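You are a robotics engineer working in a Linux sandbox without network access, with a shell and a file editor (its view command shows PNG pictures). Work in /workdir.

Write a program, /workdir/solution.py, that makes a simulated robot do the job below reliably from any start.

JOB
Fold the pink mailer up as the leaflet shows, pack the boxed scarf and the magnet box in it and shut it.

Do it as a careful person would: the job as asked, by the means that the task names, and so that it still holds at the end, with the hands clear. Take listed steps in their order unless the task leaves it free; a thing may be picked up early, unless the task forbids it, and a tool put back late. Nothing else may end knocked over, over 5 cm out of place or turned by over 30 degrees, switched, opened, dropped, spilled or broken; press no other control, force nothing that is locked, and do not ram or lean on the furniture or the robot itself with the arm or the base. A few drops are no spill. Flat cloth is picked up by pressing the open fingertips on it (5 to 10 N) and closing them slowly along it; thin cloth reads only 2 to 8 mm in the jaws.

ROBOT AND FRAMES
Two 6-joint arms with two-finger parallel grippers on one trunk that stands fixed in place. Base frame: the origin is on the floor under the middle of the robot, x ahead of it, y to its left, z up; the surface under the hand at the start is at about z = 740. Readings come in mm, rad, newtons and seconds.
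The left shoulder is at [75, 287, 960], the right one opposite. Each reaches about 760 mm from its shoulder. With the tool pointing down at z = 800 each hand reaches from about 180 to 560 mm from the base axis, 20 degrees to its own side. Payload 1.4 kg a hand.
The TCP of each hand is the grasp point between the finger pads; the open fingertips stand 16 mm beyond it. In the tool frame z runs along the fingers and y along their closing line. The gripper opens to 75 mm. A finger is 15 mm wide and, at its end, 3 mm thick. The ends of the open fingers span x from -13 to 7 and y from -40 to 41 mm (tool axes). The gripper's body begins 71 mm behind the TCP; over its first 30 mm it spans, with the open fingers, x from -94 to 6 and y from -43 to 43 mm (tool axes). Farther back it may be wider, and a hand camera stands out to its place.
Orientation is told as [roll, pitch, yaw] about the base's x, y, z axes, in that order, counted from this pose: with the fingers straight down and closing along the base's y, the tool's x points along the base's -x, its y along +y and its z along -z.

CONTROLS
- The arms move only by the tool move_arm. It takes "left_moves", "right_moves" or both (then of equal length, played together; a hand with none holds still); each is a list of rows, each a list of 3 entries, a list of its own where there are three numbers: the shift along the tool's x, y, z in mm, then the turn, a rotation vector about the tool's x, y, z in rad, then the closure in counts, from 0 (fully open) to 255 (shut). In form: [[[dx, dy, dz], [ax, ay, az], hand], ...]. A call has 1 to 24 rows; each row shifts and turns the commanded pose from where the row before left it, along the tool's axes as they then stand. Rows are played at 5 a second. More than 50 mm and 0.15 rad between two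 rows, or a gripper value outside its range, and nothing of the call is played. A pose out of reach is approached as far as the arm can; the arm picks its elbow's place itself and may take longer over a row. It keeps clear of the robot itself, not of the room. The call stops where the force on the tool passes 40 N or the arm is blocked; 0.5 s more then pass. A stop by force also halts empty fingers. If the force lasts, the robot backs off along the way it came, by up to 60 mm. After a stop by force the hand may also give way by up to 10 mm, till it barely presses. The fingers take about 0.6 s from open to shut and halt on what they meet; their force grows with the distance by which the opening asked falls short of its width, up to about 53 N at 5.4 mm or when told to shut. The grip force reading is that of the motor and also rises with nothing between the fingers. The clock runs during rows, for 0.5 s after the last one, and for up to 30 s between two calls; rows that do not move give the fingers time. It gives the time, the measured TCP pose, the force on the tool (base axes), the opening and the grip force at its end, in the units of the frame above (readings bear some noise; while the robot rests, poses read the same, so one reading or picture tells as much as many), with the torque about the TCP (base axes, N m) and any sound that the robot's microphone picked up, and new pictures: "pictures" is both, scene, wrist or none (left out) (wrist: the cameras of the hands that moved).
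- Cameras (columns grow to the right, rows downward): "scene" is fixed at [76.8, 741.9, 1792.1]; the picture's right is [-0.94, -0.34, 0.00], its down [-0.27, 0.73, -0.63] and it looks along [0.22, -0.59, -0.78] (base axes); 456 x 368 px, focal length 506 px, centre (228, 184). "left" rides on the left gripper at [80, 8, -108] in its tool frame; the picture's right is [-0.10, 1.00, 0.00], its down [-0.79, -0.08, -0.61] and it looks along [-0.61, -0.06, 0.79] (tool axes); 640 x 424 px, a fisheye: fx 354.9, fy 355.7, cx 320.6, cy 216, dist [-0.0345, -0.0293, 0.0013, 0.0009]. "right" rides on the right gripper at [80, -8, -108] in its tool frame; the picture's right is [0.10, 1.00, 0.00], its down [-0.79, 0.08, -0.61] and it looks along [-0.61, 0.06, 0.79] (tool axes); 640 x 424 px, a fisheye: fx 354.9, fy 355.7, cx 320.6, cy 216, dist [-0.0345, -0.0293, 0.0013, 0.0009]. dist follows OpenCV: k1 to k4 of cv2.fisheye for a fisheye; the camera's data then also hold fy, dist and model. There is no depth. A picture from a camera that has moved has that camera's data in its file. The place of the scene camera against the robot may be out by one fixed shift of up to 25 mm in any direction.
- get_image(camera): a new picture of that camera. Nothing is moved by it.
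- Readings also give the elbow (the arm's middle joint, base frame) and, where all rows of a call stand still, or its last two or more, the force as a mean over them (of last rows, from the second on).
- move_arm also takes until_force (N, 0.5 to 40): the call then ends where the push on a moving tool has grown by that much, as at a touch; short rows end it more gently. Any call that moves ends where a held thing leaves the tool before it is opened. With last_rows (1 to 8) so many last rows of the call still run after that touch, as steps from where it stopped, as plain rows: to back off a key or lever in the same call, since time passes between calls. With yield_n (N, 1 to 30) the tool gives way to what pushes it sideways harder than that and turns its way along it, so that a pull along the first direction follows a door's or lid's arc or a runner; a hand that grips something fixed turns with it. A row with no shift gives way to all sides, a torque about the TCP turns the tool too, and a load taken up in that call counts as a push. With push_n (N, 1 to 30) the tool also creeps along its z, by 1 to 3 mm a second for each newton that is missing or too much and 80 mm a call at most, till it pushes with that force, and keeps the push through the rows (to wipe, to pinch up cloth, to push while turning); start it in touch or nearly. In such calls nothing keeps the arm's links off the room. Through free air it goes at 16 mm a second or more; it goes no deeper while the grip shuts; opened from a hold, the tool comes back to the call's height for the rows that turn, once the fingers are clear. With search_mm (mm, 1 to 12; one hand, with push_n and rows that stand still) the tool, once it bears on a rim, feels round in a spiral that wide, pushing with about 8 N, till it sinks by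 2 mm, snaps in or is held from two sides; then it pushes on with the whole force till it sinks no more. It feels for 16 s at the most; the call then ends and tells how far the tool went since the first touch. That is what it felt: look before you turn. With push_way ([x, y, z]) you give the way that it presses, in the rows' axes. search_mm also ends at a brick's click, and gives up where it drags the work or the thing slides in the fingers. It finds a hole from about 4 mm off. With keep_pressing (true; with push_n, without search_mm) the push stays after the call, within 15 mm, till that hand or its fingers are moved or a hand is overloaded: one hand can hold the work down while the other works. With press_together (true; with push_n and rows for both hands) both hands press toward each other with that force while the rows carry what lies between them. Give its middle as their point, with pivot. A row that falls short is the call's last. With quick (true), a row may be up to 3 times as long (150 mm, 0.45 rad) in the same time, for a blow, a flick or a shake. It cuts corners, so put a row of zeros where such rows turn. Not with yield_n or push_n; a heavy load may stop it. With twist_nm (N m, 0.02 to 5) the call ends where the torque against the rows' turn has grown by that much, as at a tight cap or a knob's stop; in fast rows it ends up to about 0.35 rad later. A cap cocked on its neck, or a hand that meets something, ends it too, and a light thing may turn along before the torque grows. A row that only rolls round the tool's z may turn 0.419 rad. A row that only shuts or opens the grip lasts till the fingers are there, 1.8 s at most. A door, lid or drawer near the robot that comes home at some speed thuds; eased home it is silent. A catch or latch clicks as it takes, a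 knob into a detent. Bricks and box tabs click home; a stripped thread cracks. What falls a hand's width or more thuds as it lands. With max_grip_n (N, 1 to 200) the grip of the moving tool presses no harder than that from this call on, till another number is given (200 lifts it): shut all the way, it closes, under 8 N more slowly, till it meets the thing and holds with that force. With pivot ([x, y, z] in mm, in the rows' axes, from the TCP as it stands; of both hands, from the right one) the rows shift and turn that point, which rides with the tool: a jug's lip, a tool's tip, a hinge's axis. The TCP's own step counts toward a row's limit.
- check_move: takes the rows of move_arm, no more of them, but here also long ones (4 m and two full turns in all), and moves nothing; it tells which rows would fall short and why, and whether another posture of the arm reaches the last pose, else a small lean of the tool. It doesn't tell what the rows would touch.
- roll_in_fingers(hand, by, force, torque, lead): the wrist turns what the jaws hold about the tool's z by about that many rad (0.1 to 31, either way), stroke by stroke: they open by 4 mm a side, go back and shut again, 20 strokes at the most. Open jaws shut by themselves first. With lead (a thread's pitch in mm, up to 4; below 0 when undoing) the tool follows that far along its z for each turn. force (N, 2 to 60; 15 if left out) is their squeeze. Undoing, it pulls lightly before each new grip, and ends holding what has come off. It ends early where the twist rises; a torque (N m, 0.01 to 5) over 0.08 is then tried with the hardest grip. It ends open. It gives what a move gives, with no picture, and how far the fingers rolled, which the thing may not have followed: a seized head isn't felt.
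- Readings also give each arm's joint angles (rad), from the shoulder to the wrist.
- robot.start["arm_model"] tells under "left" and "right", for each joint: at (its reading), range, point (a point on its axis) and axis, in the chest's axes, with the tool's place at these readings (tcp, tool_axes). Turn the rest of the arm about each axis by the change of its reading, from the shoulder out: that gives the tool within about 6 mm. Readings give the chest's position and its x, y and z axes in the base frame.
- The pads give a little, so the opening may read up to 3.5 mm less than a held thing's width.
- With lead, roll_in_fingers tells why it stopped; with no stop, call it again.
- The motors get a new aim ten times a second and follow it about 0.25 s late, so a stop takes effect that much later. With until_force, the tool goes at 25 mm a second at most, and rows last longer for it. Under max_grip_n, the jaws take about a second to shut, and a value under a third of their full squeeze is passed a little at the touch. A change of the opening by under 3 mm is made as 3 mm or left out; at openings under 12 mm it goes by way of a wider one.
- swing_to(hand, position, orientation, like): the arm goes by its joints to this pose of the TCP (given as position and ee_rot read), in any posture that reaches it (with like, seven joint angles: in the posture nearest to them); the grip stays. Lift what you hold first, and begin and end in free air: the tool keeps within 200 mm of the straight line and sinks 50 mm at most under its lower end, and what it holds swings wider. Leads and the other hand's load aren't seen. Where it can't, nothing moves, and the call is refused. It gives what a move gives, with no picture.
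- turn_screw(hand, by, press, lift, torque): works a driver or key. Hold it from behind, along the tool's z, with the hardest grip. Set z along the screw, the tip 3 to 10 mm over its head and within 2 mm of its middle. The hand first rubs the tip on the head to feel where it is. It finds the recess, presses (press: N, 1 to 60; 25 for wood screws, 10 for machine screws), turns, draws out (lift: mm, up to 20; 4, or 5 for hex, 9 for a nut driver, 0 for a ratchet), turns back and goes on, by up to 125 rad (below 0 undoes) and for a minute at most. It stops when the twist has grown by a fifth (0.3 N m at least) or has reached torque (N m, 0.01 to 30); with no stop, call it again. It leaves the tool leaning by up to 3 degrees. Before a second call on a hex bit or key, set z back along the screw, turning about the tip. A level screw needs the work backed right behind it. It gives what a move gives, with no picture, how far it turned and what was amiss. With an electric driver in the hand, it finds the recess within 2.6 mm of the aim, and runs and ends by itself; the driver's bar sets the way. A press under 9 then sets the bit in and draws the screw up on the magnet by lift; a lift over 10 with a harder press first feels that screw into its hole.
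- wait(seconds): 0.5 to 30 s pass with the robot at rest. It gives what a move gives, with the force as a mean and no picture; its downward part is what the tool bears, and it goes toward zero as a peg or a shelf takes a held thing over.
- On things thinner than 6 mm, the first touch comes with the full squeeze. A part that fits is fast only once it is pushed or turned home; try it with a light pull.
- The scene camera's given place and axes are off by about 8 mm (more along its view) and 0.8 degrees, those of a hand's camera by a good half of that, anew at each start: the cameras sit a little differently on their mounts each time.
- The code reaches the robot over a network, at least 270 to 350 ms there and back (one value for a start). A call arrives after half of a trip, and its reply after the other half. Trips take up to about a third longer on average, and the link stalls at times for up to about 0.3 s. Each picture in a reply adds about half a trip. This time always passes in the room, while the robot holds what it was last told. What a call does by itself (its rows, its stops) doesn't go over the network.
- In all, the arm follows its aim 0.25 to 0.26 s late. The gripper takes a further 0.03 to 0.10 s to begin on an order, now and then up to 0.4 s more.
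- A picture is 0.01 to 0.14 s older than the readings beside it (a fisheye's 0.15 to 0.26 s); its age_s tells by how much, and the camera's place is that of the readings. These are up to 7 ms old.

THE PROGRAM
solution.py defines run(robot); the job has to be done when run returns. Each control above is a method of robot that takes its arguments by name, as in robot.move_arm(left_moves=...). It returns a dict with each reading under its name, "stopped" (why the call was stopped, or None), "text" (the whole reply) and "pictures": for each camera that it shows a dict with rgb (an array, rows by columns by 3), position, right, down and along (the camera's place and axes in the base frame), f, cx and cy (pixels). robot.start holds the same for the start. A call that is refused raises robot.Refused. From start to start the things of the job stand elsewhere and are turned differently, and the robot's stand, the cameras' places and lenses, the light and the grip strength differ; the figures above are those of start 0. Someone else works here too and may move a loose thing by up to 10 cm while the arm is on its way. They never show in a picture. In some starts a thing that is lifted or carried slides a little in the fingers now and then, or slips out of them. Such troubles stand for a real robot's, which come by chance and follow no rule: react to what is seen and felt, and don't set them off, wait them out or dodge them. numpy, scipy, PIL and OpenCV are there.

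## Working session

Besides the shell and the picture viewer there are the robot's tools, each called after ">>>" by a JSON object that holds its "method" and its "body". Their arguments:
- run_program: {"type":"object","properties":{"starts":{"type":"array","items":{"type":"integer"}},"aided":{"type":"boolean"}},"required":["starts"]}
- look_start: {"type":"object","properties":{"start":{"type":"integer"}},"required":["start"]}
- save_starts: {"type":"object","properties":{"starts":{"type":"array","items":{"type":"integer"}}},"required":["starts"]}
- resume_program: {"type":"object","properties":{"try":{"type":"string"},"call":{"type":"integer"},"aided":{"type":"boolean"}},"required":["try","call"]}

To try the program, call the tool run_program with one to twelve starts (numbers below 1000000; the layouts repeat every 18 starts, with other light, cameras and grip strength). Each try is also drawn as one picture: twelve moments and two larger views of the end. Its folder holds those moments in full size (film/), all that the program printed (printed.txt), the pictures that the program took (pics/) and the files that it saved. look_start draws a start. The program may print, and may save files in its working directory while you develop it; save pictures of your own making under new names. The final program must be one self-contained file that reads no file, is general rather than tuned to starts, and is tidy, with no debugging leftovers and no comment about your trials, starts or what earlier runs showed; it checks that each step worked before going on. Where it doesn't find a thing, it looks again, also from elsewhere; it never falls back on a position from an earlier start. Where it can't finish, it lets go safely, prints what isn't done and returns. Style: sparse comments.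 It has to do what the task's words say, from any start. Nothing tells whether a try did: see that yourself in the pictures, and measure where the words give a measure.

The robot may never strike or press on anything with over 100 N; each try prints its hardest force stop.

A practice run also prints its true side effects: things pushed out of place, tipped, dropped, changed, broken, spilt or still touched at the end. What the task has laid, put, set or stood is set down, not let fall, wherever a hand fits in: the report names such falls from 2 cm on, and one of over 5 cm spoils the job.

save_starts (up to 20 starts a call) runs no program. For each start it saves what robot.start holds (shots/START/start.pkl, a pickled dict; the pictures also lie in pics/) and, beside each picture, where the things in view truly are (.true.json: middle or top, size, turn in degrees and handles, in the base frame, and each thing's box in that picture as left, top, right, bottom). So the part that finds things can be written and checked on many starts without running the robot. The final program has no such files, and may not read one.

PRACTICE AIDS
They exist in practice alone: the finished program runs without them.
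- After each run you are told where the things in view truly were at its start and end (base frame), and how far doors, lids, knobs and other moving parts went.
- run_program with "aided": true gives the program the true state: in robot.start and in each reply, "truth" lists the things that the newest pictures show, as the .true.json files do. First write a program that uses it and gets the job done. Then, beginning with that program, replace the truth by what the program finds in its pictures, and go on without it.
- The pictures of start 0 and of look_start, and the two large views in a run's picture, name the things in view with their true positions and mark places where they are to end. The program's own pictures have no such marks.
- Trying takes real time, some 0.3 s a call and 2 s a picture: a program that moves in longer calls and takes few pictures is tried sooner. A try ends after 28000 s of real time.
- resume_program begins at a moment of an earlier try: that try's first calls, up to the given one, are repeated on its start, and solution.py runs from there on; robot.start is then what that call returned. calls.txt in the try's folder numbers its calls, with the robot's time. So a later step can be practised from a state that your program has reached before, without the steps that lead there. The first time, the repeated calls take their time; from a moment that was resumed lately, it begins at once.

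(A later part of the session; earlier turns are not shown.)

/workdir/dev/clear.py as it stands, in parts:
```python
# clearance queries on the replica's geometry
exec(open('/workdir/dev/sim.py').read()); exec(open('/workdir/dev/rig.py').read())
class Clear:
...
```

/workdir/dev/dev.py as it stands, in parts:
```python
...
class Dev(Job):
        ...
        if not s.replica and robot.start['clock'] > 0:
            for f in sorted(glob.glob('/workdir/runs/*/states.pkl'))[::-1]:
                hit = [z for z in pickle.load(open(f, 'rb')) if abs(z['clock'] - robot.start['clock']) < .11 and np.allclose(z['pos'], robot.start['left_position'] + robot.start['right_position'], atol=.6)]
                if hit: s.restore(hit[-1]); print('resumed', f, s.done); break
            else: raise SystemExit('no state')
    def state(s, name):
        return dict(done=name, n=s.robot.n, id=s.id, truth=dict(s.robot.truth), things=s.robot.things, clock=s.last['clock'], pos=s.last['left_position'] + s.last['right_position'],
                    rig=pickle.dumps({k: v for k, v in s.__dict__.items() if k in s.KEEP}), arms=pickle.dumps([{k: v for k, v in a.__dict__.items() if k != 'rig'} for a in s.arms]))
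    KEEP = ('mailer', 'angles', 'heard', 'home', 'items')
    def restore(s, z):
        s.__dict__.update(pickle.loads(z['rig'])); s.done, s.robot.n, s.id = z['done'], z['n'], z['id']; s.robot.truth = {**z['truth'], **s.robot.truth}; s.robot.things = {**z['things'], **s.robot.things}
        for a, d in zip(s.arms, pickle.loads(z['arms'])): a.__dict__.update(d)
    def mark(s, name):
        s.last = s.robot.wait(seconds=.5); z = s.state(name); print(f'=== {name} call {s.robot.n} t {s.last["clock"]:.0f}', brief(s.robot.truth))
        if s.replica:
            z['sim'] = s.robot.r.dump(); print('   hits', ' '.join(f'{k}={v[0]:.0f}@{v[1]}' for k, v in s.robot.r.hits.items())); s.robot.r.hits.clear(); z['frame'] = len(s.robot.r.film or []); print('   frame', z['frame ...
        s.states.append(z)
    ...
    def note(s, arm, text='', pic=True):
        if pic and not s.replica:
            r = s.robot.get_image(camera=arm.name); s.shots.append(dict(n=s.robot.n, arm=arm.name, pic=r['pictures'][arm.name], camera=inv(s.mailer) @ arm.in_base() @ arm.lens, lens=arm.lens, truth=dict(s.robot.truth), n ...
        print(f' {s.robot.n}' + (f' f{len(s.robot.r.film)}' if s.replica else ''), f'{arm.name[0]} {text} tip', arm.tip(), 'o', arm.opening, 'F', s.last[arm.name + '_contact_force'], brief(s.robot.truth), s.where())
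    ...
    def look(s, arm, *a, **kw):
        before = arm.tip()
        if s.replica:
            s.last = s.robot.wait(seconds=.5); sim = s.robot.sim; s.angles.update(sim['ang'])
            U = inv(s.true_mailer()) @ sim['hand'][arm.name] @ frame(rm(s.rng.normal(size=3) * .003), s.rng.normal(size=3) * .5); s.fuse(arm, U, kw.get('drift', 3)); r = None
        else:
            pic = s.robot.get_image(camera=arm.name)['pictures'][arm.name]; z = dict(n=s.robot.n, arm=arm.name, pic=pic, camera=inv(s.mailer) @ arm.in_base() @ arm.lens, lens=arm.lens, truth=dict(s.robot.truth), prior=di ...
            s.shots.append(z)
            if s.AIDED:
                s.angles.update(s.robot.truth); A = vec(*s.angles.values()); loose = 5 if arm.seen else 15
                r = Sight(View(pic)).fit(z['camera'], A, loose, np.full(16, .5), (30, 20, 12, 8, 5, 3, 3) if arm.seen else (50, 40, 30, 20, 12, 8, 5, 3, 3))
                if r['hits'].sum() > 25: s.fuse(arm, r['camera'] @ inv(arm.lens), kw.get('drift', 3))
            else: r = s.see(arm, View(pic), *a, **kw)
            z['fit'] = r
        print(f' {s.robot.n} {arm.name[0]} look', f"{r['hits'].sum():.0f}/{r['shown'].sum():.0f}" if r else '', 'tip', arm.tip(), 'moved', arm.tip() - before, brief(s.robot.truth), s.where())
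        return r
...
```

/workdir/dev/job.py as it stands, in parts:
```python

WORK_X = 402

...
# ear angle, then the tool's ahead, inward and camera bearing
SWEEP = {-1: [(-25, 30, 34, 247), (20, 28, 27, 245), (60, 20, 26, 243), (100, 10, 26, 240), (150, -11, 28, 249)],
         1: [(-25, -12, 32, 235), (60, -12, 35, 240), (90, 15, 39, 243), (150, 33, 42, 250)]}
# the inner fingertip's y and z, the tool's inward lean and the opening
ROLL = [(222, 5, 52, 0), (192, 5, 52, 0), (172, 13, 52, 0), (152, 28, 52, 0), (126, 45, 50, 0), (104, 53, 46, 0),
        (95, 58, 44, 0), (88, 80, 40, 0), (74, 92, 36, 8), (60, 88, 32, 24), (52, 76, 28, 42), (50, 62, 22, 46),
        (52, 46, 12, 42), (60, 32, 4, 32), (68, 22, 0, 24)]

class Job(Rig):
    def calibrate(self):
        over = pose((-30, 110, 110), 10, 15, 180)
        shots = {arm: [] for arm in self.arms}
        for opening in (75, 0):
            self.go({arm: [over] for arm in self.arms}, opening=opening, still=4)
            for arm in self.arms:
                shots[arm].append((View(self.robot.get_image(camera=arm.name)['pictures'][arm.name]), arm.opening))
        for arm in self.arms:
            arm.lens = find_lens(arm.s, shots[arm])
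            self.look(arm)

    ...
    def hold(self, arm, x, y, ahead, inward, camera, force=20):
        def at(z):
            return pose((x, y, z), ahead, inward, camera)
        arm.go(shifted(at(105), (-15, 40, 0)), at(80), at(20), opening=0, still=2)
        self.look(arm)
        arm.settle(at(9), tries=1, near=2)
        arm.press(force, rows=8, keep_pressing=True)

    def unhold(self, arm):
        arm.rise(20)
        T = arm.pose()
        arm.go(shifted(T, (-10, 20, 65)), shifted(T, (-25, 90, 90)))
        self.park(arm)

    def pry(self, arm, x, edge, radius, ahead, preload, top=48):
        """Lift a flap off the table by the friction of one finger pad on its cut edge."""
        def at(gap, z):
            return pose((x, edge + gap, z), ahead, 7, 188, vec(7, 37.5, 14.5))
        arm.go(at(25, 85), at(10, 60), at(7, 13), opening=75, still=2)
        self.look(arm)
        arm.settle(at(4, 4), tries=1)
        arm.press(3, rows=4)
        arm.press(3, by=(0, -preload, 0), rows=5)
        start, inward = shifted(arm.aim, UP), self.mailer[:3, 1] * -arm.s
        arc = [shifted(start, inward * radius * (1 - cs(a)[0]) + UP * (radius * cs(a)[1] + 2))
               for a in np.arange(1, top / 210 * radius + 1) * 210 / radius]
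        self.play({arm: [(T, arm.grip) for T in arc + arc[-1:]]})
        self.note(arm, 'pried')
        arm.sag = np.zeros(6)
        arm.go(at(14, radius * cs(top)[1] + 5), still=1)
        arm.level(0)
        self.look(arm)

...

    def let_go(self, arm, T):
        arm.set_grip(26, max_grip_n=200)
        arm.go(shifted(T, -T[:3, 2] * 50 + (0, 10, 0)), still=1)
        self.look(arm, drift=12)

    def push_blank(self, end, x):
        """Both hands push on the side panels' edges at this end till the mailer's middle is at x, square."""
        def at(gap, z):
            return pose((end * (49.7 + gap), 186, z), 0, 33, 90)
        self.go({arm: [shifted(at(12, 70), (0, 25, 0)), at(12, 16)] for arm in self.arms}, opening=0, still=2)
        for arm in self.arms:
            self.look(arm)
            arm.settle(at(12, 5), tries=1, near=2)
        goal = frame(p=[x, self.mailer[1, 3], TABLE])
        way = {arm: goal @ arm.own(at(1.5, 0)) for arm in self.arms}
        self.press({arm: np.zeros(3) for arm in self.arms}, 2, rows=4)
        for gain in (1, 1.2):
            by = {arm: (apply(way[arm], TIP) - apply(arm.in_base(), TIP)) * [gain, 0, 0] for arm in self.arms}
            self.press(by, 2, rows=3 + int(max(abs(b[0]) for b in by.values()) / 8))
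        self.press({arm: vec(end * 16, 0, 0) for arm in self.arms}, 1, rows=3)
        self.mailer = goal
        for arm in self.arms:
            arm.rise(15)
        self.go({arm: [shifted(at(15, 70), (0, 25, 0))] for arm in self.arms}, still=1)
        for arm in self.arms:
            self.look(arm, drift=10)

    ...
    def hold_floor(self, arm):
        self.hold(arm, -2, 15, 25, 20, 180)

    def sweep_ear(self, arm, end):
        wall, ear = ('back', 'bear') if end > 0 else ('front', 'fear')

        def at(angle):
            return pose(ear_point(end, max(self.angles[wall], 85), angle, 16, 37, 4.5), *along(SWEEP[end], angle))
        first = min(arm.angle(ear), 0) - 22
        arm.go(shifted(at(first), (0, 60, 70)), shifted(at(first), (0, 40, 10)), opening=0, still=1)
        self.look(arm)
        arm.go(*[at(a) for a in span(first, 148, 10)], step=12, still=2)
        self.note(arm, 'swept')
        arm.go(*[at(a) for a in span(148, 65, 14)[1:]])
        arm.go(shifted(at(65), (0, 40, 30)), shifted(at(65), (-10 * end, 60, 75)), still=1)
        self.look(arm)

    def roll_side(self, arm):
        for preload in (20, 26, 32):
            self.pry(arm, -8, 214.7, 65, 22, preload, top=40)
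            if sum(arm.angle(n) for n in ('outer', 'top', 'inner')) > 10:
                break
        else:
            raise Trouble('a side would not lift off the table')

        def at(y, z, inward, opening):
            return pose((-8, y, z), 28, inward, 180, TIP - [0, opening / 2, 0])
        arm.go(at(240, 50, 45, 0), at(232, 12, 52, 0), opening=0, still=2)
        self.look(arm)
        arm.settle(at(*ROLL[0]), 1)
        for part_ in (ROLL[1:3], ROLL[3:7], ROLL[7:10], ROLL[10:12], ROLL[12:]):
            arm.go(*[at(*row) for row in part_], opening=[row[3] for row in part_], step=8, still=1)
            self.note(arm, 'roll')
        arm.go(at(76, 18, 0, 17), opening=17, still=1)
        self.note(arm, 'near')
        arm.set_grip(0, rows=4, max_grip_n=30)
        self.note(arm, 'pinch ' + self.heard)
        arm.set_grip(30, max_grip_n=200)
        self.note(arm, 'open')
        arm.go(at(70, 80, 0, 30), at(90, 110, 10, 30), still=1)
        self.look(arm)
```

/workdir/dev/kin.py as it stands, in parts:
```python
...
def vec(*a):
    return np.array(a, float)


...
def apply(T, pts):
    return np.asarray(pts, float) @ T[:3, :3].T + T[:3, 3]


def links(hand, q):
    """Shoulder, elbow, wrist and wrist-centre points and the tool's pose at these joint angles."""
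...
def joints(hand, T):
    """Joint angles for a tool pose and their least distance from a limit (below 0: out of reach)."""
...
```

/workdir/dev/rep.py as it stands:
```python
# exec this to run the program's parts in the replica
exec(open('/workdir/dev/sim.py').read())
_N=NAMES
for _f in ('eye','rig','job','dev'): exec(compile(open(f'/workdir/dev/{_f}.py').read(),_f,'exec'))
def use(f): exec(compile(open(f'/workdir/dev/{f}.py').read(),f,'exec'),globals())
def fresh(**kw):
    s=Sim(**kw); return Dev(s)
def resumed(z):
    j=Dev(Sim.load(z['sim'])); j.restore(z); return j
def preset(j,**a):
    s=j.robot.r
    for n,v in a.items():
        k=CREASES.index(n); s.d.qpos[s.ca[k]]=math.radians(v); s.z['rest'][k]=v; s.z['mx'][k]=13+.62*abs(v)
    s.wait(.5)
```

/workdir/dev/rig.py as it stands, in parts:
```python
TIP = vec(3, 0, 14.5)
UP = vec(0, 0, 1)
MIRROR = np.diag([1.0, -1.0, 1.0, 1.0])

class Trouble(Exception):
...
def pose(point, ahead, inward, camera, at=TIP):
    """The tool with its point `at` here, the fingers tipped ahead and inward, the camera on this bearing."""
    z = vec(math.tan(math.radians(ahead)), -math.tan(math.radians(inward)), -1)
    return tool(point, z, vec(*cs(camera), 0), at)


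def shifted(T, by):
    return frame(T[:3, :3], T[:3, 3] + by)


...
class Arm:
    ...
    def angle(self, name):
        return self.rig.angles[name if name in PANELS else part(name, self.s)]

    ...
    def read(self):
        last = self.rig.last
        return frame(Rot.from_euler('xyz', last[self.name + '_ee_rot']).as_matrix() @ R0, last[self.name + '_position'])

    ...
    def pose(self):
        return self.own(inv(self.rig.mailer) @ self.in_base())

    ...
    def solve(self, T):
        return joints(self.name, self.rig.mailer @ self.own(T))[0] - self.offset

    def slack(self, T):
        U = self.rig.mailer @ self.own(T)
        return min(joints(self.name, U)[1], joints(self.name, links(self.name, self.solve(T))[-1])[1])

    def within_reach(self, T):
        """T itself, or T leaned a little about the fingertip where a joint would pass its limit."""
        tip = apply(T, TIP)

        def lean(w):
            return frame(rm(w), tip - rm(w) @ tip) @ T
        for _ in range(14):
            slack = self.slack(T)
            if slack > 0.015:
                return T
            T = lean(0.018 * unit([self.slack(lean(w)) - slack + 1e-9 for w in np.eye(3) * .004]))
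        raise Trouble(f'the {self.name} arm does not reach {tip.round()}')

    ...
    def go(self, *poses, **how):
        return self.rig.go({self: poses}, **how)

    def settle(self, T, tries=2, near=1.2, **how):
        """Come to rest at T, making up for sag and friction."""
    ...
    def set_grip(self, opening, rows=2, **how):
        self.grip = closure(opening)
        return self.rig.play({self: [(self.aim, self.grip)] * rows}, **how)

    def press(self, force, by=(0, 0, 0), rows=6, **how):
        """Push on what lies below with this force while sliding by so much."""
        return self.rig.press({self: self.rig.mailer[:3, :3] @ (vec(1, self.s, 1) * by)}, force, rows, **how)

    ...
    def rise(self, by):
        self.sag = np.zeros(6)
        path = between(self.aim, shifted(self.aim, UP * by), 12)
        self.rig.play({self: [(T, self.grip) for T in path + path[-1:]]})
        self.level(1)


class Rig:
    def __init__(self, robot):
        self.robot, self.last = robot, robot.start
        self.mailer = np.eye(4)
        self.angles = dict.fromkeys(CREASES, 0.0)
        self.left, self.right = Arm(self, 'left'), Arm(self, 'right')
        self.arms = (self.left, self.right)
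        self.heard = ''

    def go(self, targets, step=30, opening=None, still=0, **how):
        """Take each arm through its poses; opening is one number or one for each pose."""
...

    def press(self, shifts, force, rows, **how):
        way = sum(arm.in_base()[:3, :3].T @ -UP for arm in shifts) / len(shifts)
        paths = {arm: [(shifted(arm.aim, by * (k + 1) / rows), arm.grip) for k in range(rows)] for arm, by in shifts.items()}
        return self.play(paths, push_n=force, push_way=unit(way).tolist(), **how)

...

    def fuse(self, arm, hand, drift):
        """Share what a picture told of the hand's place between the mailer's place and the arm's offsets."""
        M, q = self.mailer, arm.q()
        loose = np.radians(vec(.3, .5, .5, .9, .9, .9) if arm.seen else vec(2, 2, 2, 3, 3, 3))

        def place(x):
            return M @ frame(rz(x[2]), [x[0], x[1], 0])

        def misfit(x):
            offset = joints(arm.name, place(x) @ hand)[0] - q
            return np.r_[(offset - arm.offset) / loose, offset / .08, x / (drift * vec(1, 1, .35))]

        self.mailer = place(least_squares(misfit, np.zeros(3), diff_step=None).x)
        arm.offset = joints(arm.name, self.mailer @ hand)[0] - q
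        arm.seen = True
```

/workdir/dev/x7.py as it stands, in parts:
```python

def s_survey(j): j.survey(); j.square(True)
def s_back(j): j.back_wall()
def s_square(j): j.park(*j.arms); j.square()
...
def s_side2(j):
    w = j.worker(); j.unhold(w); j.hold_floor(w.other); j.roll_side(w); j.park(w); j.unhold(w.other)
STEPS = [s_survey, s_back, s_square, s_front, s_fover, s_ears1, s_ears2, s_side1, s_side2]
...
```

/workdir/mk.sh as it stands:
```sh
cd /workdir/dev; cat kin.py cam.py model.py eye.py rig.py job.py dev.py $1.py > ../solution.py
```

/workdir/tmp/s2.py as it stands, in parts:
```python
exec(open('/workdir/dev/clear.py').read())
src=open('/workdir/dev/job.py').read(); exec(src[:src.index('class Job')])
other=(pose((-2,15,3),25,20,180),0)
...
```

View /workdir/tmp/a.png

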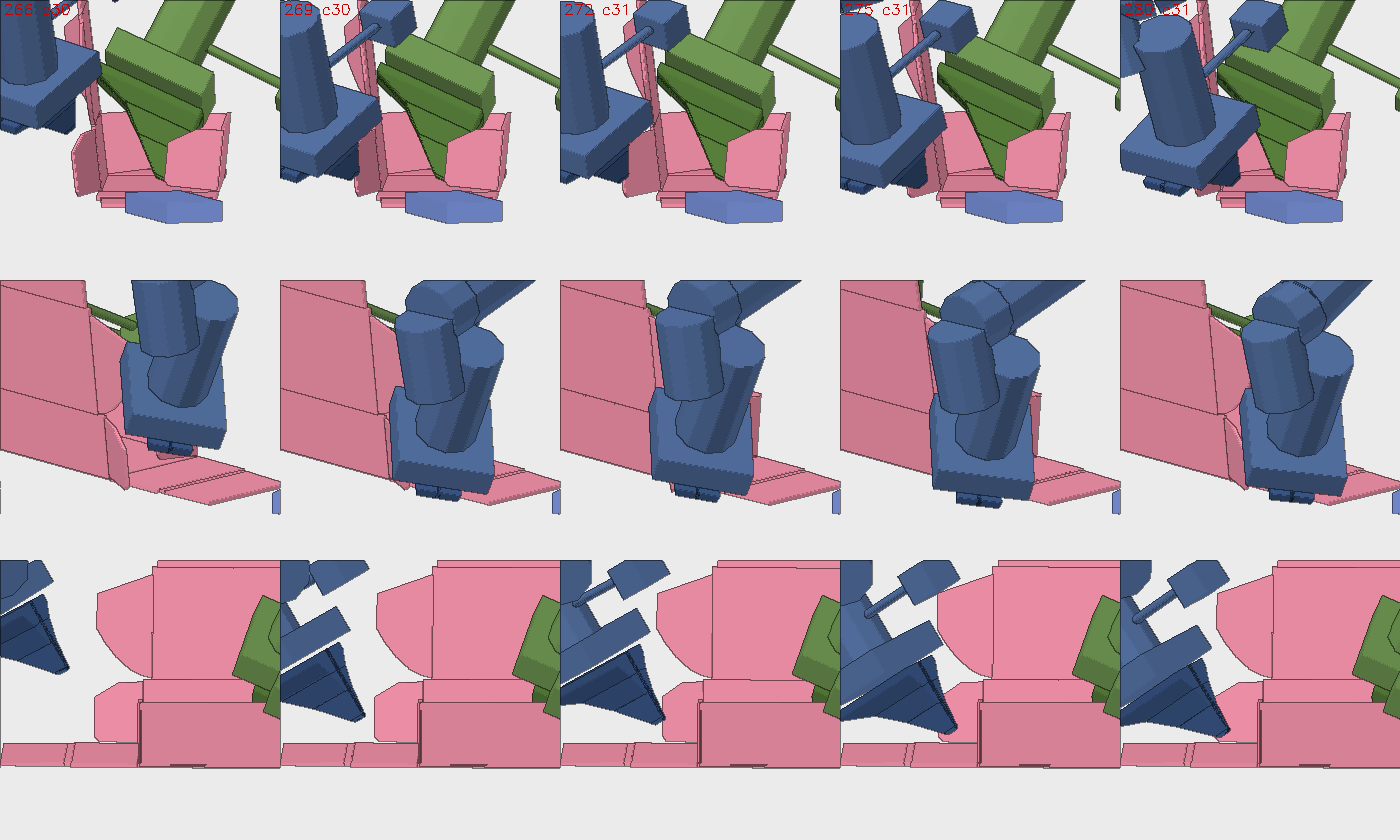

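```bash
cd /workdir && python - <<'E'
s=open('/workdir/dev/job.py').read()
a=s.index("ROLL = ["); b=s.index("class Job")
s=s[:a]+'''ROLL_UP = [(197, 5), (191, 20), (182, 42), (166, 67), (146, 86), (122, 98), (96, 103), (72, 100), (56, 91)]
ROLL_OVER = [(56, 91, 36, 0), (47, 79, 30, 40), (45, 64, 24, 62), (48, 48, 16, 58), (56, 35, 8, 44), (66, 27, 2, 30),
             (74, 24, 0, 20)]


'''+s[b:]
a=s.index("    def roll_side"); 
s=s[:a]+'''    def roll_side(self, arm):
        for preload in (18, 24, 30):
            self.pry(arm, -6, 214.7, 63, 22, preload, top=68, opening=56)
            if sum(arm.angle(n) for n in ('outer', 'top', 'inner')) > 14:
                break
        else:
            raise Trouble('a side would not lift off the table')

        def at(y, z, inward=38, opening=0):
            return pose((-13, y, z), 27, inward, 180, TIP - [0, opening / 2, 0])
        arm.go(at(238, 60, 25), at(232, 14), opening=0, still=2)
        self.look(arm)
        arm.settle(at(220, 5), 1)
        arm.go(*[at(*row) for row in ROLL_UP], step=12, still=1)
        self.note(arm, 'up')
        for part_ in (ROLL_OVER[1:3], ROLL_OVER[3:5], ROLL_OVER[5:]):
            arm.go(*[at(*row) for row in part_], opening=[row[3] for row in part_], step=8, still=1)
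            self.note(arm, 'roll')
        arm.set_grip(0, rows=4, max_grip_n=25)
        self.note(arm, 'pinch ' + self.heard)
        arm.press(14, rows=8)
        self.note(arm, 'press ' + self.heard)
        arm.set_grip(30, max_grip_n=200)
        arm.rise(6)
        self.note(arm, 'open')
        arm.go(at(70, 80, 0, 30), at(90, 110, 10, 30), still=1)
        self.look(arm)
'''
s=s.replace("def pry(self, arm, x, edge, radius, ahead, preload, top=48):","def pry(self, arm, x, edge, radius, ahead, preload, top=48, opening=75):")
s=s.replace("vec(7, 37.5, 14.5))","vec(7, opening / 2, 14.5))").replace("at(7, 13), opening=75, still=2)","at(7, 13), opening=opening, still=2)")
s=s.replace("""        first = min(arm.angle(ear), 0) - 22
        arm.go(shifted(at(first), (0, 60, 70)), shifted(at(first), (0, 40, 10)), opening=0, still=1)
        self.look(arm)
""","""        first = min(arm.angle(ear), 0) - 25
        wide = shifted(at(first), (end * 8, 38, 8))
        arm.go(shifted(wide, (15 if end < 0 else 0, 25, 80)), wide, opening=0, still=2)
        self.look(arm)
        arm.go(shifted(at(first), (end * 6, 14, 0)), step=12)
""")
s=s.replace("        arm.press(force, rows=8, keep_pressing=True)\n","        arm.press(force, rows=8, keep_pressing=True)\n")
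s=s.replace("self.look(arm, drift=12)","self.look(arm)").replace("self.look(arm, drift=10)","self.look(arm)")
open('/workdir/dev/job.py','w').write(s)
s=open('/workdir/dev/rig.py').read()
s=s.replace("        self.heard = ''\n","        self.heard = ''\n        self.drift = 2\n")
s=s.replace("""    def press(self, shifts, force, rows, **how):
""","""    def press(self, shifts, force, rows, **how):
        self.drift = 12
""")
s=s.replace("def fuse(self, arm, hand, drift):","def fuse(self, arm, hand):").replace("x / (drift * vec(1, 1, .35))","x / (self.drift * vec(1, 1, .35))").replace("        arm.seen = True\n","        arm.seen, self.drift = True, 3\n")
open('/workdir/dev/rig.py','w').write(s)
s=open('/workdir/dev/dev.py').read()
s=s.replace(", kw.get('drift', 3))",")").replace("KEEP = ('mailer',","KEEP = ('drift', 'mailer',")
open('/workdir/dev/dev.py','w').write(s)
s=open('/workdir/dev/job.py').read()
s=s.replace("""    def let_go(self, arm, T):
""","""    def let_go(self, arm, T):
        self.drift = 15
""")
open('/workdir/dev/job.py','w').write(s)
E
SHOW='===|hits|!' python dev/var.py x7 s_fover s_ears2 abcd | grep -v ears1; SHOW='===|hits|!| f[0-9]' python dev/var.py x7 s_ears2 s_side1 ab | sed 's/front8[0-9] back8[0-9]//'
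```

```text
a    hits r_f0:floor=30@40 l_f0:fearL=9@85 l_f0:bearL=3@134 r_f2:lid=0@137
a === s_ears2 call 152 t 247 front87 back83 fearL81 bearL81 wingL-25 fearR84 bearR74
a    hits r_f0:floor=20@172 l_f0:floor=31@237 r_f0:fearR=4@248 r_f1:bearR=1@283 l_f2:lid=2@306 r_f0:bearR=3@285 r_f1:fearR=1@301
b    hits l_f0:floor=30@45 l_f2:lid=1@38 r_cam:slab=12@58 r_f0:fearR=6@88 r_f0:bearR=3@134
b === s_ears2 call 154 t 250 front86 back83 fearL82 bearL79 fearR81 bearR77 wingR-27
b    hits l_f0:floor=18@172 r_f0:floor=35@209 r_f2:lid=1@209 l_cam:slab=2@225 l_f0:fearL=8@245 l_f1:bearL=1@283 l_f0:bearL=3@296
c    hits r_f0:floor=29@79 l_f0:fearL=9@84 l_f0:bearL=3@138 r_f2:lid=1@137
c === s_ears2 call 154 t 251 front87 back83 fearL83 bearL80 wingL-25 fearR84 bearR78
c    hits r_f0:floor=18@173 l_f0:floor=31@236 r_f0:fearR=3@251 r_cam:wingR=2@286 r_f1:bearR=1@287 r_f0:bearR=3@292 l_f2:lid=4@311
d    hits l_f0:floor=32@44 r_f0:fearR=7@83 r_f0:bearR=3@139
d === s_ears2 call 154 t 248 front85 back84 fearL86 bearL77 fearR79 bearR80 wingR-27
d    hits l_f0:floor=19@171 r_f0:floor=32@287 r_rail:fearR=4@289 l_f0:fearL=4@248 l_cam:wingL=0@283 l_f1:bearL=1@285 r_f2:lid=1@289 l_f0:bearL=3@290 l_f1:fearL=3@309 l_f2:fearL=3@308
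a  159 f48 r pried tip [  0.  138.6  68.1] o 56.0 F [-1.4, -4.3, -1.2]  fearL81 bearL81 wingL-25 fearR84 bearR74 topR25 innerR55 M [ 422. -150.] -2 tilt 0
a  166 f88 r up tip [-12.7  53.6  94.5] o 0 F [1.1, -4.3, 7.3]  fearL81 bearL81 wingL-25 fearR90 bearR89 outerR87 topR21 innerR42 M [ 422. -150.] -2 tilt 0
a  167 f95 r roll tip [-13.4  35.   81.8] o 61.0 F [-4.9, 2.7, 32.3]  lid-5 fearL81 bearL81 wingL-25 fearR88 bearR113 outerR73 topR47 innerR69 M [ 422. -150.] -2 tilt 0
a    ! 168 stopped in row 2 (right) by force
a  168 f96 r roll tip [-13.3  28.4  77.7] o 57.9 F [-2.2, 0.1, 2.5]  lid-3 fearL81 bearL81 wingL-25 fearR89 bearR88 outerR79 topR51 innerR62 M [ 422. -150.] -2 tilt 0
a  169 f106 r roll tip [-8.9 66.  26.1] o 19.8 F [-8.9, 1.3, 5.9]  lid-6 fearL76 bearL81 wingL-25 fearR90 bearR90 outerR88 topR58 innerR106 M [ 425. -159.] -1 tilt 0
a  170 f110 r pinch  tip [-8.3 70.1 25.5] o 0 F [-6.7, 1.7, 4.4]  lid-5 fearL76 bearL81 wingL-25 fearR90 bearR90 outerR87 topR56 innerR101 M [ 425. -159.] -1 tilt 0
a  171 f118 r press  tip [-7.  70.4 12.8] o 0 F [-2.8, 5.3, 21.8]  lid-5 fearL76 bearL81 wingL-25 fearR90 bearR90 outerR87 topR77 innerR85 M [ 425. -159.] -1 tilt 0
a  173 f122 r open tip [-4.4 56.1 17. ] o 29.5 F [4.2, 12.6, 1.5]  lid-6 fearL69 bearL81 wingL-25 fearR90 bearR90 outerR87 topR73 innerR86 M [ 425. -163.] -0 tilt 0
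a === s_side1 call 177 t 287  lid-3 fearL66 bearL81 wingL-25 fearR84 bearR79 outerR45 topR42 innerR59
a    hits l_f0:floor=27@48 r_f0:table=9@21 r_f0:innerR=39@96 l_f2:lid=8@96 l_rail:fearL=3@123 r_f2:innerR=25@118
b  161 f48 l pried tip [  1.9 144.9  65.3] o 56.1 F [-2.2, 6.0, 1.2]  fearL82 bearL79 topL21 innerL55 fearR81 bearR77 wingR-27 M [405.  33.] -2 tilt 0
b  168 f89 l up tip [-12.6  55.6  92.3] o 0 F [-3.0, 4.3, 6.2]  fearL90 bearL90 outerL88 topL18 innerL43 fearR81 bearR77 wingR-27 M [405.  34.] -2 tilt 0
b  169 f96 l roll tip [-13.2  37.7  81.3] o 61.1 F [-10.3, -0.9, 31.2]  lid-7 fearL88 bearL110 outerL74 topL49 innerL66 fearR81 bearR77 wingR-27 M [406.  34.] -2 tilt 0
b    ! 170 stopped in row 3 (left) by force
b  170 f98 l roll tip [-12.9  30.2  72.5] o 50.8 F [-1.3, -0.0, 2.2]  lid-9 fearL89 bearL89 outerL83 topL52 innerL61 fearR81 bearR77 wingR-27 M [406.  34.] -2 tilt 0
b  171 f109 l roll tip [-8.6 65.5 28.5] o 19.7 F [-8.7, -0.4, 9.0]  lid-11 fearL90 bearL90 outerL88 topL63 innerL102 fearR78 bearR77 wingR-27 M [408.  41.] -3 tilt 0
b  172 f113 l pinch  tip [-8.6 73.4 25.9] o 0 F [-3.2, -1.7, 5.0]  lid-10 fearL90 bearL90 outerL87 topL60 innerL101 fearR78 bearR77 wingR-27 M [408.  41.] -3 tilt 0
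b  173 f121 l press  tip [-7.8 71.7 17.1] o 0 F [-2.5, -5.6, 20.6]  lid-10 fearL90 bearL90 outerL87 topL78 innerL85 fearR79 bearR77 wingR-27 M [408.  41.] -3 tilt 0
b  175 f125 l open tip [-5.6 57.6 21.1] o 29.4 F [0.8, -12.4, 3.1]  lid-11 fearL90 bearL90 outerL87 topL74 innerL85 fearR73 bearR77 wingR-27 M [409.  45.] -4 tilt 0
b === s_side1 call 179 t 290  lid-9 fearL83 bearL81 outerL46 topL41 innerL59 fearR68 bearR77 wingR-27
b    hits r_f0:floor=30@48 l_f0:table=12@19 l_f0:innerL=42@98 r_f2:lid=8@98 r_rail:fearR=5@123 l_f1:innerL=5@106 l_f2:innerL=18@121
```

```bash
cd /workdir && python - <<'E'
s=open('/workdir/dev/job.py').read()
a=s.index("ROLL_UP = ["); b=s.index("class Job")
s=s[:a]+'''ROLL = [(197, 5, 38, 0), (191, 20, 38, 0), (182, 42, 38, 0), (166, 67, 38, 14), (146, 86, 36, 40), (122, 98, 34, 64),
        (96, 103, 32, 64), (72, 100, 32, 64), (56, 91, 32, 64), (47, 79, 30, 64), (45, 64, 24, 62), (48, 48, 16, 54),
        (56, 35, 8, 42), (66, 27, 2, 30), (74, 24, 0, 20)]


'''+s[b:]
s=s.replace("""        arm.go(*[at(*row) for row in ROLL_UP], step=12, still=1)
        self.note(arm, 'up')
        for part_ in (ROLL_OVER[1:3], ROLL_OVER[3:5], ROLL_OVER[5:]):
            arm.go(*[at(*row) for row in part_], opening=[row[3] for row in part_], step=8, still=1)
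""","""        for part_ in (ROLL[:9], ROLL[9:11], ROLL[11:13], ROLL[13:]):
            arm.go(*[at(*row) for row in part_], opening=[row[3] for row in part_], step=10, still=1)
""")
open('/workdir/dev/job.py','w').write(s)
E
SHOW='===|hits|!| f[0-9]' python dev/var.py x7 s_ears2 s_side1 abcd | sed 's/front8[0-9] back8[0-9]//; s/wing[LR]-[0-9]*//; s/[fb]ear[LR][0-9]* //g'
```

```text
a  159 f48 r pried tip [  0.  138.6  68.1] o 56.0 F [-1.4, -4.3, -1.2]   topR25 innerR55 M [ 422. -150.] -2 tilt 0
a  166 f89 r roll tip [-12.8  80.6  77.1] o 64.1 F [0.8, -4.2, 7.2]   outerR87 topR20 innerR41 M [ 422. -150.] -2 tilt 0
a  167 f94 r roll tip [-12.9  68.6  54.7] o 62.1 F [2.6, -3.9, 7.0]   outerR90 topR44 innerR50 M [ 422. -150.] -2 tilt 0
a  168 f99 r roll tip [-12.5  70.1  35.1] o 42.1 F [-4.0, -2.8, 8.7]   outerR86 topR79 innerR54 M [ 422. -150.] -2 tilt 0
a  169 f102 r roll tip [-11.7  79.3  26.7] o 20.3 F [-9.0, -5.0, 9.8]   outerR89 topR87 innerR78 M [ 422. -150.] -2 tilt 0
a    ! 170 sound: a click
a  170 f106 r pinch sound: a click tip [-11.8  84.   25.8] o 9.9 F [-6.0, -4.5, 7.3]   outerR90 topR90 innerR90 M [ 422. -150.] -2 tilt 0
a  171 f114 r press sound: a click tip [-11.5  84.1  25.7] o 9.8 F [-9.6, -5.0, 21.7]   outerR90 topR90 innerR90 M [ 422. -150.] -2 tilt 0
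a  173 f118 r open tip [-13.   81.3  24.6] o 30.0 F [2.8, -0.8, -5.6]   outerR90 topR90 innerR90 M [ 422. -150.] -2 tilt 0
a === s_side1 call 177 t 286   outerR90 topR90 innerR90
a    hits l_f0:floor=27@48 r_f0:table=9@21 r_f0:innerR=11@109 r_f0:outerR=26@102 l_f2:lid=2@114
b  161 f48 l pried tip [  1.9 144.9  65.3] o 56.1 F [-2.2, 6.0, 1.2]  topL21 innerL55  M [405.  33.] -2 tilt 0
b  168 f89 l roll tip [-11.   82.5  76. ] o 64.1 F [1.9, 3.4, 7.5]  outerL88 topL18 innerL42  M [405.  34.] -2 tilt 0
b  169 f94 l roll tip [-11.2  71.7  53.5] o 62.0 F [-6.7, 5.6, 6.0]  outerL90 topL46 innerL50  M [405.  34.] -2 tilt 0
b  170 f99 l roll tip [-10.2  70.5  34.8] o 42.1 F [-7.8, 5.3, 5.3]  outerL86 topL79 innerL54  M [405.  34.] -2 tilt 0
b  171 f102 l roll tip [-9.3 80.3 26.6] o 20.3 F [-7.8, 7.0, 7.7]  outerL88 topL89 innerL77  M [406.  34.] -2 tilt 0
b    ! 172 sound: a click
b  172 f106 l pinch sound: a click tip [-9.3 84.6 25.8] o 9.9 F [-4.8, 4.9, 6.3]  lid-2 outerL90 topL90 innerL90  M [406.  34.] -2 tilt 0
b  173 f114 l press sound: a click tip [-9.1 84.6 25.6] o 9.9 F [-8.7, 6.8, 19.9]  lid-2 outerL90 topL90 innerL90  M [406.  34.] -2 tilt 0
b  175 f118 l open tip [-11.3  85.2  22.5] o 30.0 F [1.5, 0.7, -5.1]  lid-2 outerL90 topL90 innerL90  M [406.  34.] -2 tilt 0
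b === s_side1 call 179 t 289  lid-2 outerL90 topL90 innerL90 
b    hits r_f0:floor=30@48 l_f0:table=12@19 l_f0:innerL=13@112 l_f1:innerL=0@69 l_f0:outerL=16@114 r_f2:lid=5@99 l_f1:outerL=11@102
c  160 f45 r pried tip [  1.6 139.4  67.4] o 56.0 F [-1.7, -4.0, -1.5]   topR22 innerR58 M [ 420. -104.] 4 tilt 0
c  167 f86 r roll tip [-12.7  81.8  75.9] o 64.1 F [1.3, -3.6, 6.8]   outerR88 topR18 innerR44 M [ 420. -104.] 4 tilt 0
c  168 f91 r roll tip [-12.8  71.1  53.6] o 62.0 F [1.2, -3.4, 8.1]   outerR90 topR43 innerR53 M [ 420. -104.] 4 tilt 0
c  169 f96 r roll tip [-12.9  72.8  33.3] o 42.1 F [-7.1, -3.8, 6.4]   outerR87 topR82 innerR55 M [ 420. -104.] 4 tilt 0
c  170 f99 r roll tip [-11.5  81.   25.7] o 20.2 F [-9.2, -5.4, 8.2]   outerR88 topR89 innerR77 M [ 420. -105.] 4 tilt 0
c    ! 171 sound: a click
c  171 f103 r pinch sound: a click tip [-11.6  85.1  25. ] o 9.8 F [-6.4, -4.3, 6.7]  lid-2  outerR90 topR90 innerR90 M [ 420. -105.] 4 tilt 0
c  172 f111 r press sound: a click tip [-11.4  85.1  24.9] o 9.8 F [-10.3, -5.4, 20.4]  lid-2  outerR90 topR90 innerR90 M [ 420. -105.] 4 tilt 0
c  174 f115 r open tip [-12.5  84.4  23.3] o 30.0 F [1.2, -1.0, -5.5]   outerR90 topR90 innerR90 M [ 420. -105.] 4 tilt 0
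c === s_side1 call 178 t 288  lid-2  outerR90 topR90 innerR90
c    hits l_f0:floor=27@96 r_f0:table=7@17 r_f0:innerR=21@99 r_f0:outerR=19@106 r_f1:outerR=11@99 l_f2:lid=1@108
d  161 f48 l pried tip [  0.4 139.   67.2] o 56.0 F [-2.5, 4.5, 0.0]  topL18 innerL64  M [422.  85.] -1 tilt 0
d  168 f89 l roll tip [-11.7  79.1  78. ] o 64.1 F [1.6, 3.7, 6.9]  outerL87 topL15 innerL47  M [422.  85.] -1 tilt 0
d  169 f94 l roll tip [-11.6  67.   55.9] o 62.1 F [1.5, 3.1, 8.2]  outerL90 topL36 innerL57  M [422.  85.] -1 tilt 0
d  170 f99 l roll tip [-10.8  68.3  35.7] o 42.1 F [-8.6, 5.3, 5.8]  outerL89 topL72 innerL60  M [422.  85.] -1 tilt 0
d  171 f102 l roll tip [-10.2  78.6  27.5] o 20.3 F [-8.1, 6.7, 7.8]  outerL89 topL88 innerL76  M [422.  85.] -1 tilt 0
d    ! 172 sound: a click
d  172 f106 l pinch sound: a click tip [-10.3  83.8  27.1] o 9.9 F [-6.1, 6.7, 7.7]  outerL90 topL90 innerL90  M [422.  85.] -1 tilt 0
d  173 f114 l press sound: a click tip [-10.2  83.8  27. ] o 9.9 F [-8.8, 8.4, 20.2]  outerL90 topL90 innerL90  M [422.  85.] -1 tilt 0
d  175 f118 l open tip [-12.3  78.9  25. ] o 30.0 F [2.6, 0.3, -5.1]  outerL90 topL90 innerL90  M [422.  85.] -1 tilt 0
d === s_side1 call 179 t 287  outerL90 topL90 innerL90 
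d    hits r_f0:floor=28@48 r_rail:fearR=0@1 l_f0:table=9@21 l_f0:innerL=14@102 l_f0:outerL=23@102
```

```bash
cd /workdir && python - <<'E'
s=open('/workdir/dev/job.py').read()
s=s.replace("arm.go(shifted(wide, (15 if end < 0 else 0, 25, 80)), wide, opening=0, still=2)","arm.go(pose((end * 25, 190, 110), 5, 28, 240), shifted(wide, (0, 20, 55)), wide, opening=0, still=2)")
s=s.replace("""        arm.set_grip(0, rows=4, max_grip_n=25)
        self.note(arm, 'pinch ' + self.heard)
""","""        self.heard = ''
        arm.set_grip(0, rows=4, max_grip_n=25)
        self.note(arm, 'pinch ' + self.heard)
""")
open('/workdir/dev/job.py','w').write(s)
E
SHOW='===|hits|!' python dev/var.py x7 s_fover s_side2 abcd | sed 's/front8[0-9] back8[0-9]//; s/wing[LR]-[0-9]*//; s/[fb]ear[LR][6-9][0-9] //g; s/[lr]_f0:floor=[0-9@]* //g' | grep -v -e click -e 'ears1 call'
```

```text
a    hits l_f0:fearL=10@88 r_f2:lid=1@129 l_f0:bearL=3@139
a === s_ears2 call 152 t 249   bearR74
a    hits r_f0:fearR=4@257 r_f1:bearR=1@289 l_f2:lid=2@318 r_f0:bearR=3@293 r_f1:fearR=1@308
a === s_side1 call 177 t 287   outerR90 topR90 innerR90
a    hits r_f0:table=9@360 r_f0:innerR=12@441 r_f1:innerR=0@408 r_f0:outerR=26@441 l_f2:lid=2@453
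a    ! 184 stopped in row 1 (right) by force
a === s_side2 call 213 t 342  outerL90 topL90 innerL90  outerR90 topR90 innerR90
a    hits l_f2:lid=2@469 r_rail:topR=36@497 l_f0:table=15@519 l_f0:innerL=13@610 l_f1:innerL=1@574 l_f0:outerL=22@607
b    hits l_f2:lid=1@153 r_cam:slab=27@71 r_f0:fearR=7@89 r_f0:bearR=3@142
b === s_ears2 call 154 t 251  
b    hits r_f2:lid=2@243 l_cam:slab=2@231 l_f0:fearL=4@253 l_f1:bearL=1@288 l_f0:bearL=3@291
b === s_side1 call 179 t 290  lid-2 outerL90 topL90 innerL90 
b    hits l_f0:table=11@362 l_f0:innerL=13@447 l_f1:innerL=1@406 l_f0:outerL=17@451 r_f2:lid=1@447
b === s_side2 call 224 t 359  outerL90 topL90 innerL90 outerR90 topR90 innerR90 
b    hits r_f2:lid=2@466 l_f2:lid=3@492 l_rail:topL=29@498 l_rail:innerL=26@525 r_f0:table=10@524 r_f0:innerR=19@655 r_f0:outerR=22@655
c    hits l_f0:fearL=13@86 l_f0:bearL=3@141 r_f2:lid=1@141
c === s_ears2 call 154 t 252   bearR78
c    hits r_f0:fearR=3@259 r_cam:wingR=2@292 r_f1:bearR=1@294 l_f2:lid=2@317 r_f0:bearR=2@309
c === s_side1 call 178 t 290  lid-2  outerR90 topR90 innerR90
c    hits r_f0:table=10@360 r_f0:innerR=12@452 r_f1:innerR=0@410 r_f0:outerR=20@450 l_f2:lid=3@452
c === s_side2 call 214 t 344  outerL90 topL90 innerL90  outerR90 topR90 innerR90
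c    hits l_f2:lid=1@471 r_rail:topR=37@495 l_f0:table=13@521 l_f0:innerL=15@611 r_f2:lid=2@628 r_rail:innerR=26@611 l_f0:outerL=17@617 r_f0:floor=21@637
d    hits r_f0:fearR=8@85 r_f0:bearR=3@133 l_f2:lid=0@126
d === s_ears2 call 154 t 249  
d    hits r_rail:fearR=2@258 l_f0:fearL=4@258 l_cam:wingL=0@289 l_f1:bearL=2@292 r_f2:lid=1@293 l_f0:bearL=3@295 l_f1:fearL=4@315 l_f2:fearL=1@314
d === s_side1 call 179 t 288  outerL90 topL90 innerL90 
d    hits r_rail:fearR=0@343 l_f0:table=9@359 l_f0:innerL=10@454 l_f1:innerL=0@410 l_f0:outerL=22@455
d === s_side2 call 215 t 343  outerL90 topL90 innerL90 outerR90 topR90 innerR90 
d    hits l_rail:topL=25@498 l_rail:innerL=26@500 r_f0:table=17@521 r_f0:innerR=11@611 r_f0:outerR=21@611
```

```bash
cd /workdir && python - <<'E'
s=open('/workdir/dev/rig.py').read()
s=s.replace("""        return min(joints(self.name, U)[1], joints(self.name, links(self.name, self.solve(T))[-1])[1])
""","""        V = links(self.name, self.solve(T))[-1]
        camera = apply(V, [80, 8 * self.s, -117])
        gap = np.linalg.norm(camera - np.clip(camera, *TRUNK)) - 40
        return min(joints(self.name, U)[1], joints(self.name, V)[1], gap / 150)
""")
s=s.replace("MIRROR = np","TRUNK = vec(-60, -430, 835), vec(175, 430, 890)\nMIRROR = np")
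s=s.replace("where a joint would pass its limit.","where the arm would pass a limit or meet the trunk.")
open('/workdir/dev/rig.py','w').write(s)
s=open('/workdir/dev/job.py').read()
s=s.replace("WORK_X = 402","WORK_X = 408").replace("(-25, 30, 34, 247), (20, 28, 27, 245)","(-25, 25, 34, 247), (20, 25, 27, 245)")
s=s.replace("""    def sweep_ear(""","""    def hold_beside_wall(self, arm):
        self.hold(arm, -24, 18, 16, 10, 180)

    def sweep_ear(""")
open('/workdir/dev/job.py','w').write(s)
s=open('/workdir/dev/x7.py').read()
s=s.replace("j.unhold(w); j.hold_floor(w.other); j.roll_side(w)","j.unhold(w); j.hold_beside_wall(w.other); j.roll_side(w)")
open('/workdir/dev/x7.py','w').write(s)
E
SHOW='===|hits|!' python dev/var.py x7 - s_side2 abcd | sed 's/front8[0-9] back8[0-9]//; s/wing[LR]-[0-9]*//; s/[fb]ear[LR][6-9][0-9] //g; s/[lr]_f0:floor=[0-9@]* //g; s/[lr]_f0:\(table\|[fb]ear.\|inner.\|outer.\)=[0-9@]* *//g; s/[^ ]*=[0-4]@[0-9]* *//g' | grep -v -e click -e 'ears1 call' -e survey -e square -e 'hits *$' -e 's_front' -e s_back
```

```text
a    hits l_f2:wingL=19@150
a    hits l_f1:fearL=16@407 
a === s_fover call 102 t 156  fearL-5 bearL-6  fearR-21 bearR-15
a === s_ears2 call 153 t 249   bearR75
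a === s_side1 call 178 t 287   outerR90 topR90 innerR90
a    hits r_f1:outerR=5@962
a === s_side2 call 214 t 342  outerL90 topL90 innerL90  outerR90 topR90 innerR90
b    hits r_f2:wingR=17@218
b    hits r_f0:front=9@354 
b === s_fover call 105 t 161  fearL-24 bearL-15 fearR-5 bearR-5 
b === s_ears2 call 155 t 252  
b === s_side1 call 180 t 291  outerL90 topL90 innerL90 
b    hits l_f1:outerL=18@973
b === s_side2 call 216 t 346  outerL90 topL90 innerL90 outerR90 topR90 innerR90 
c    hits l_f2:wingL=29@192
c === s_fover call 101 t 157  fearL-5 bearL-9  fearR-28 bearR-24
c === s_ears2 call 153 t 250   bearR79
c === s_side1 call 177 t 288   outerR90 topR90 innerR90
c === s_side2 call 213 t 343  outerL90 topL90 innerL90  outerR90 topR90 innerR90
d    hits r_f2:wingR=17@152
d    hits r_f1:fearR=20@414
d === s_fover call 104 t 158  fearL-25 bearL-23 fearR-5 bearR-8 
d === s_ears2 call 155 t 251  
d === s_side1 call 180 t 289  outerL90 topL90 innerL90 
d === s_side2 call 216 t 344  outerL90 topL90 innerL90 outerR90 topR90 innerR90 
```

```bash
cd /workdir && sh mk.sh x7 && python -c "import ast;ast.parse(open('solution.py').read())"
```

```text
(no output)
```

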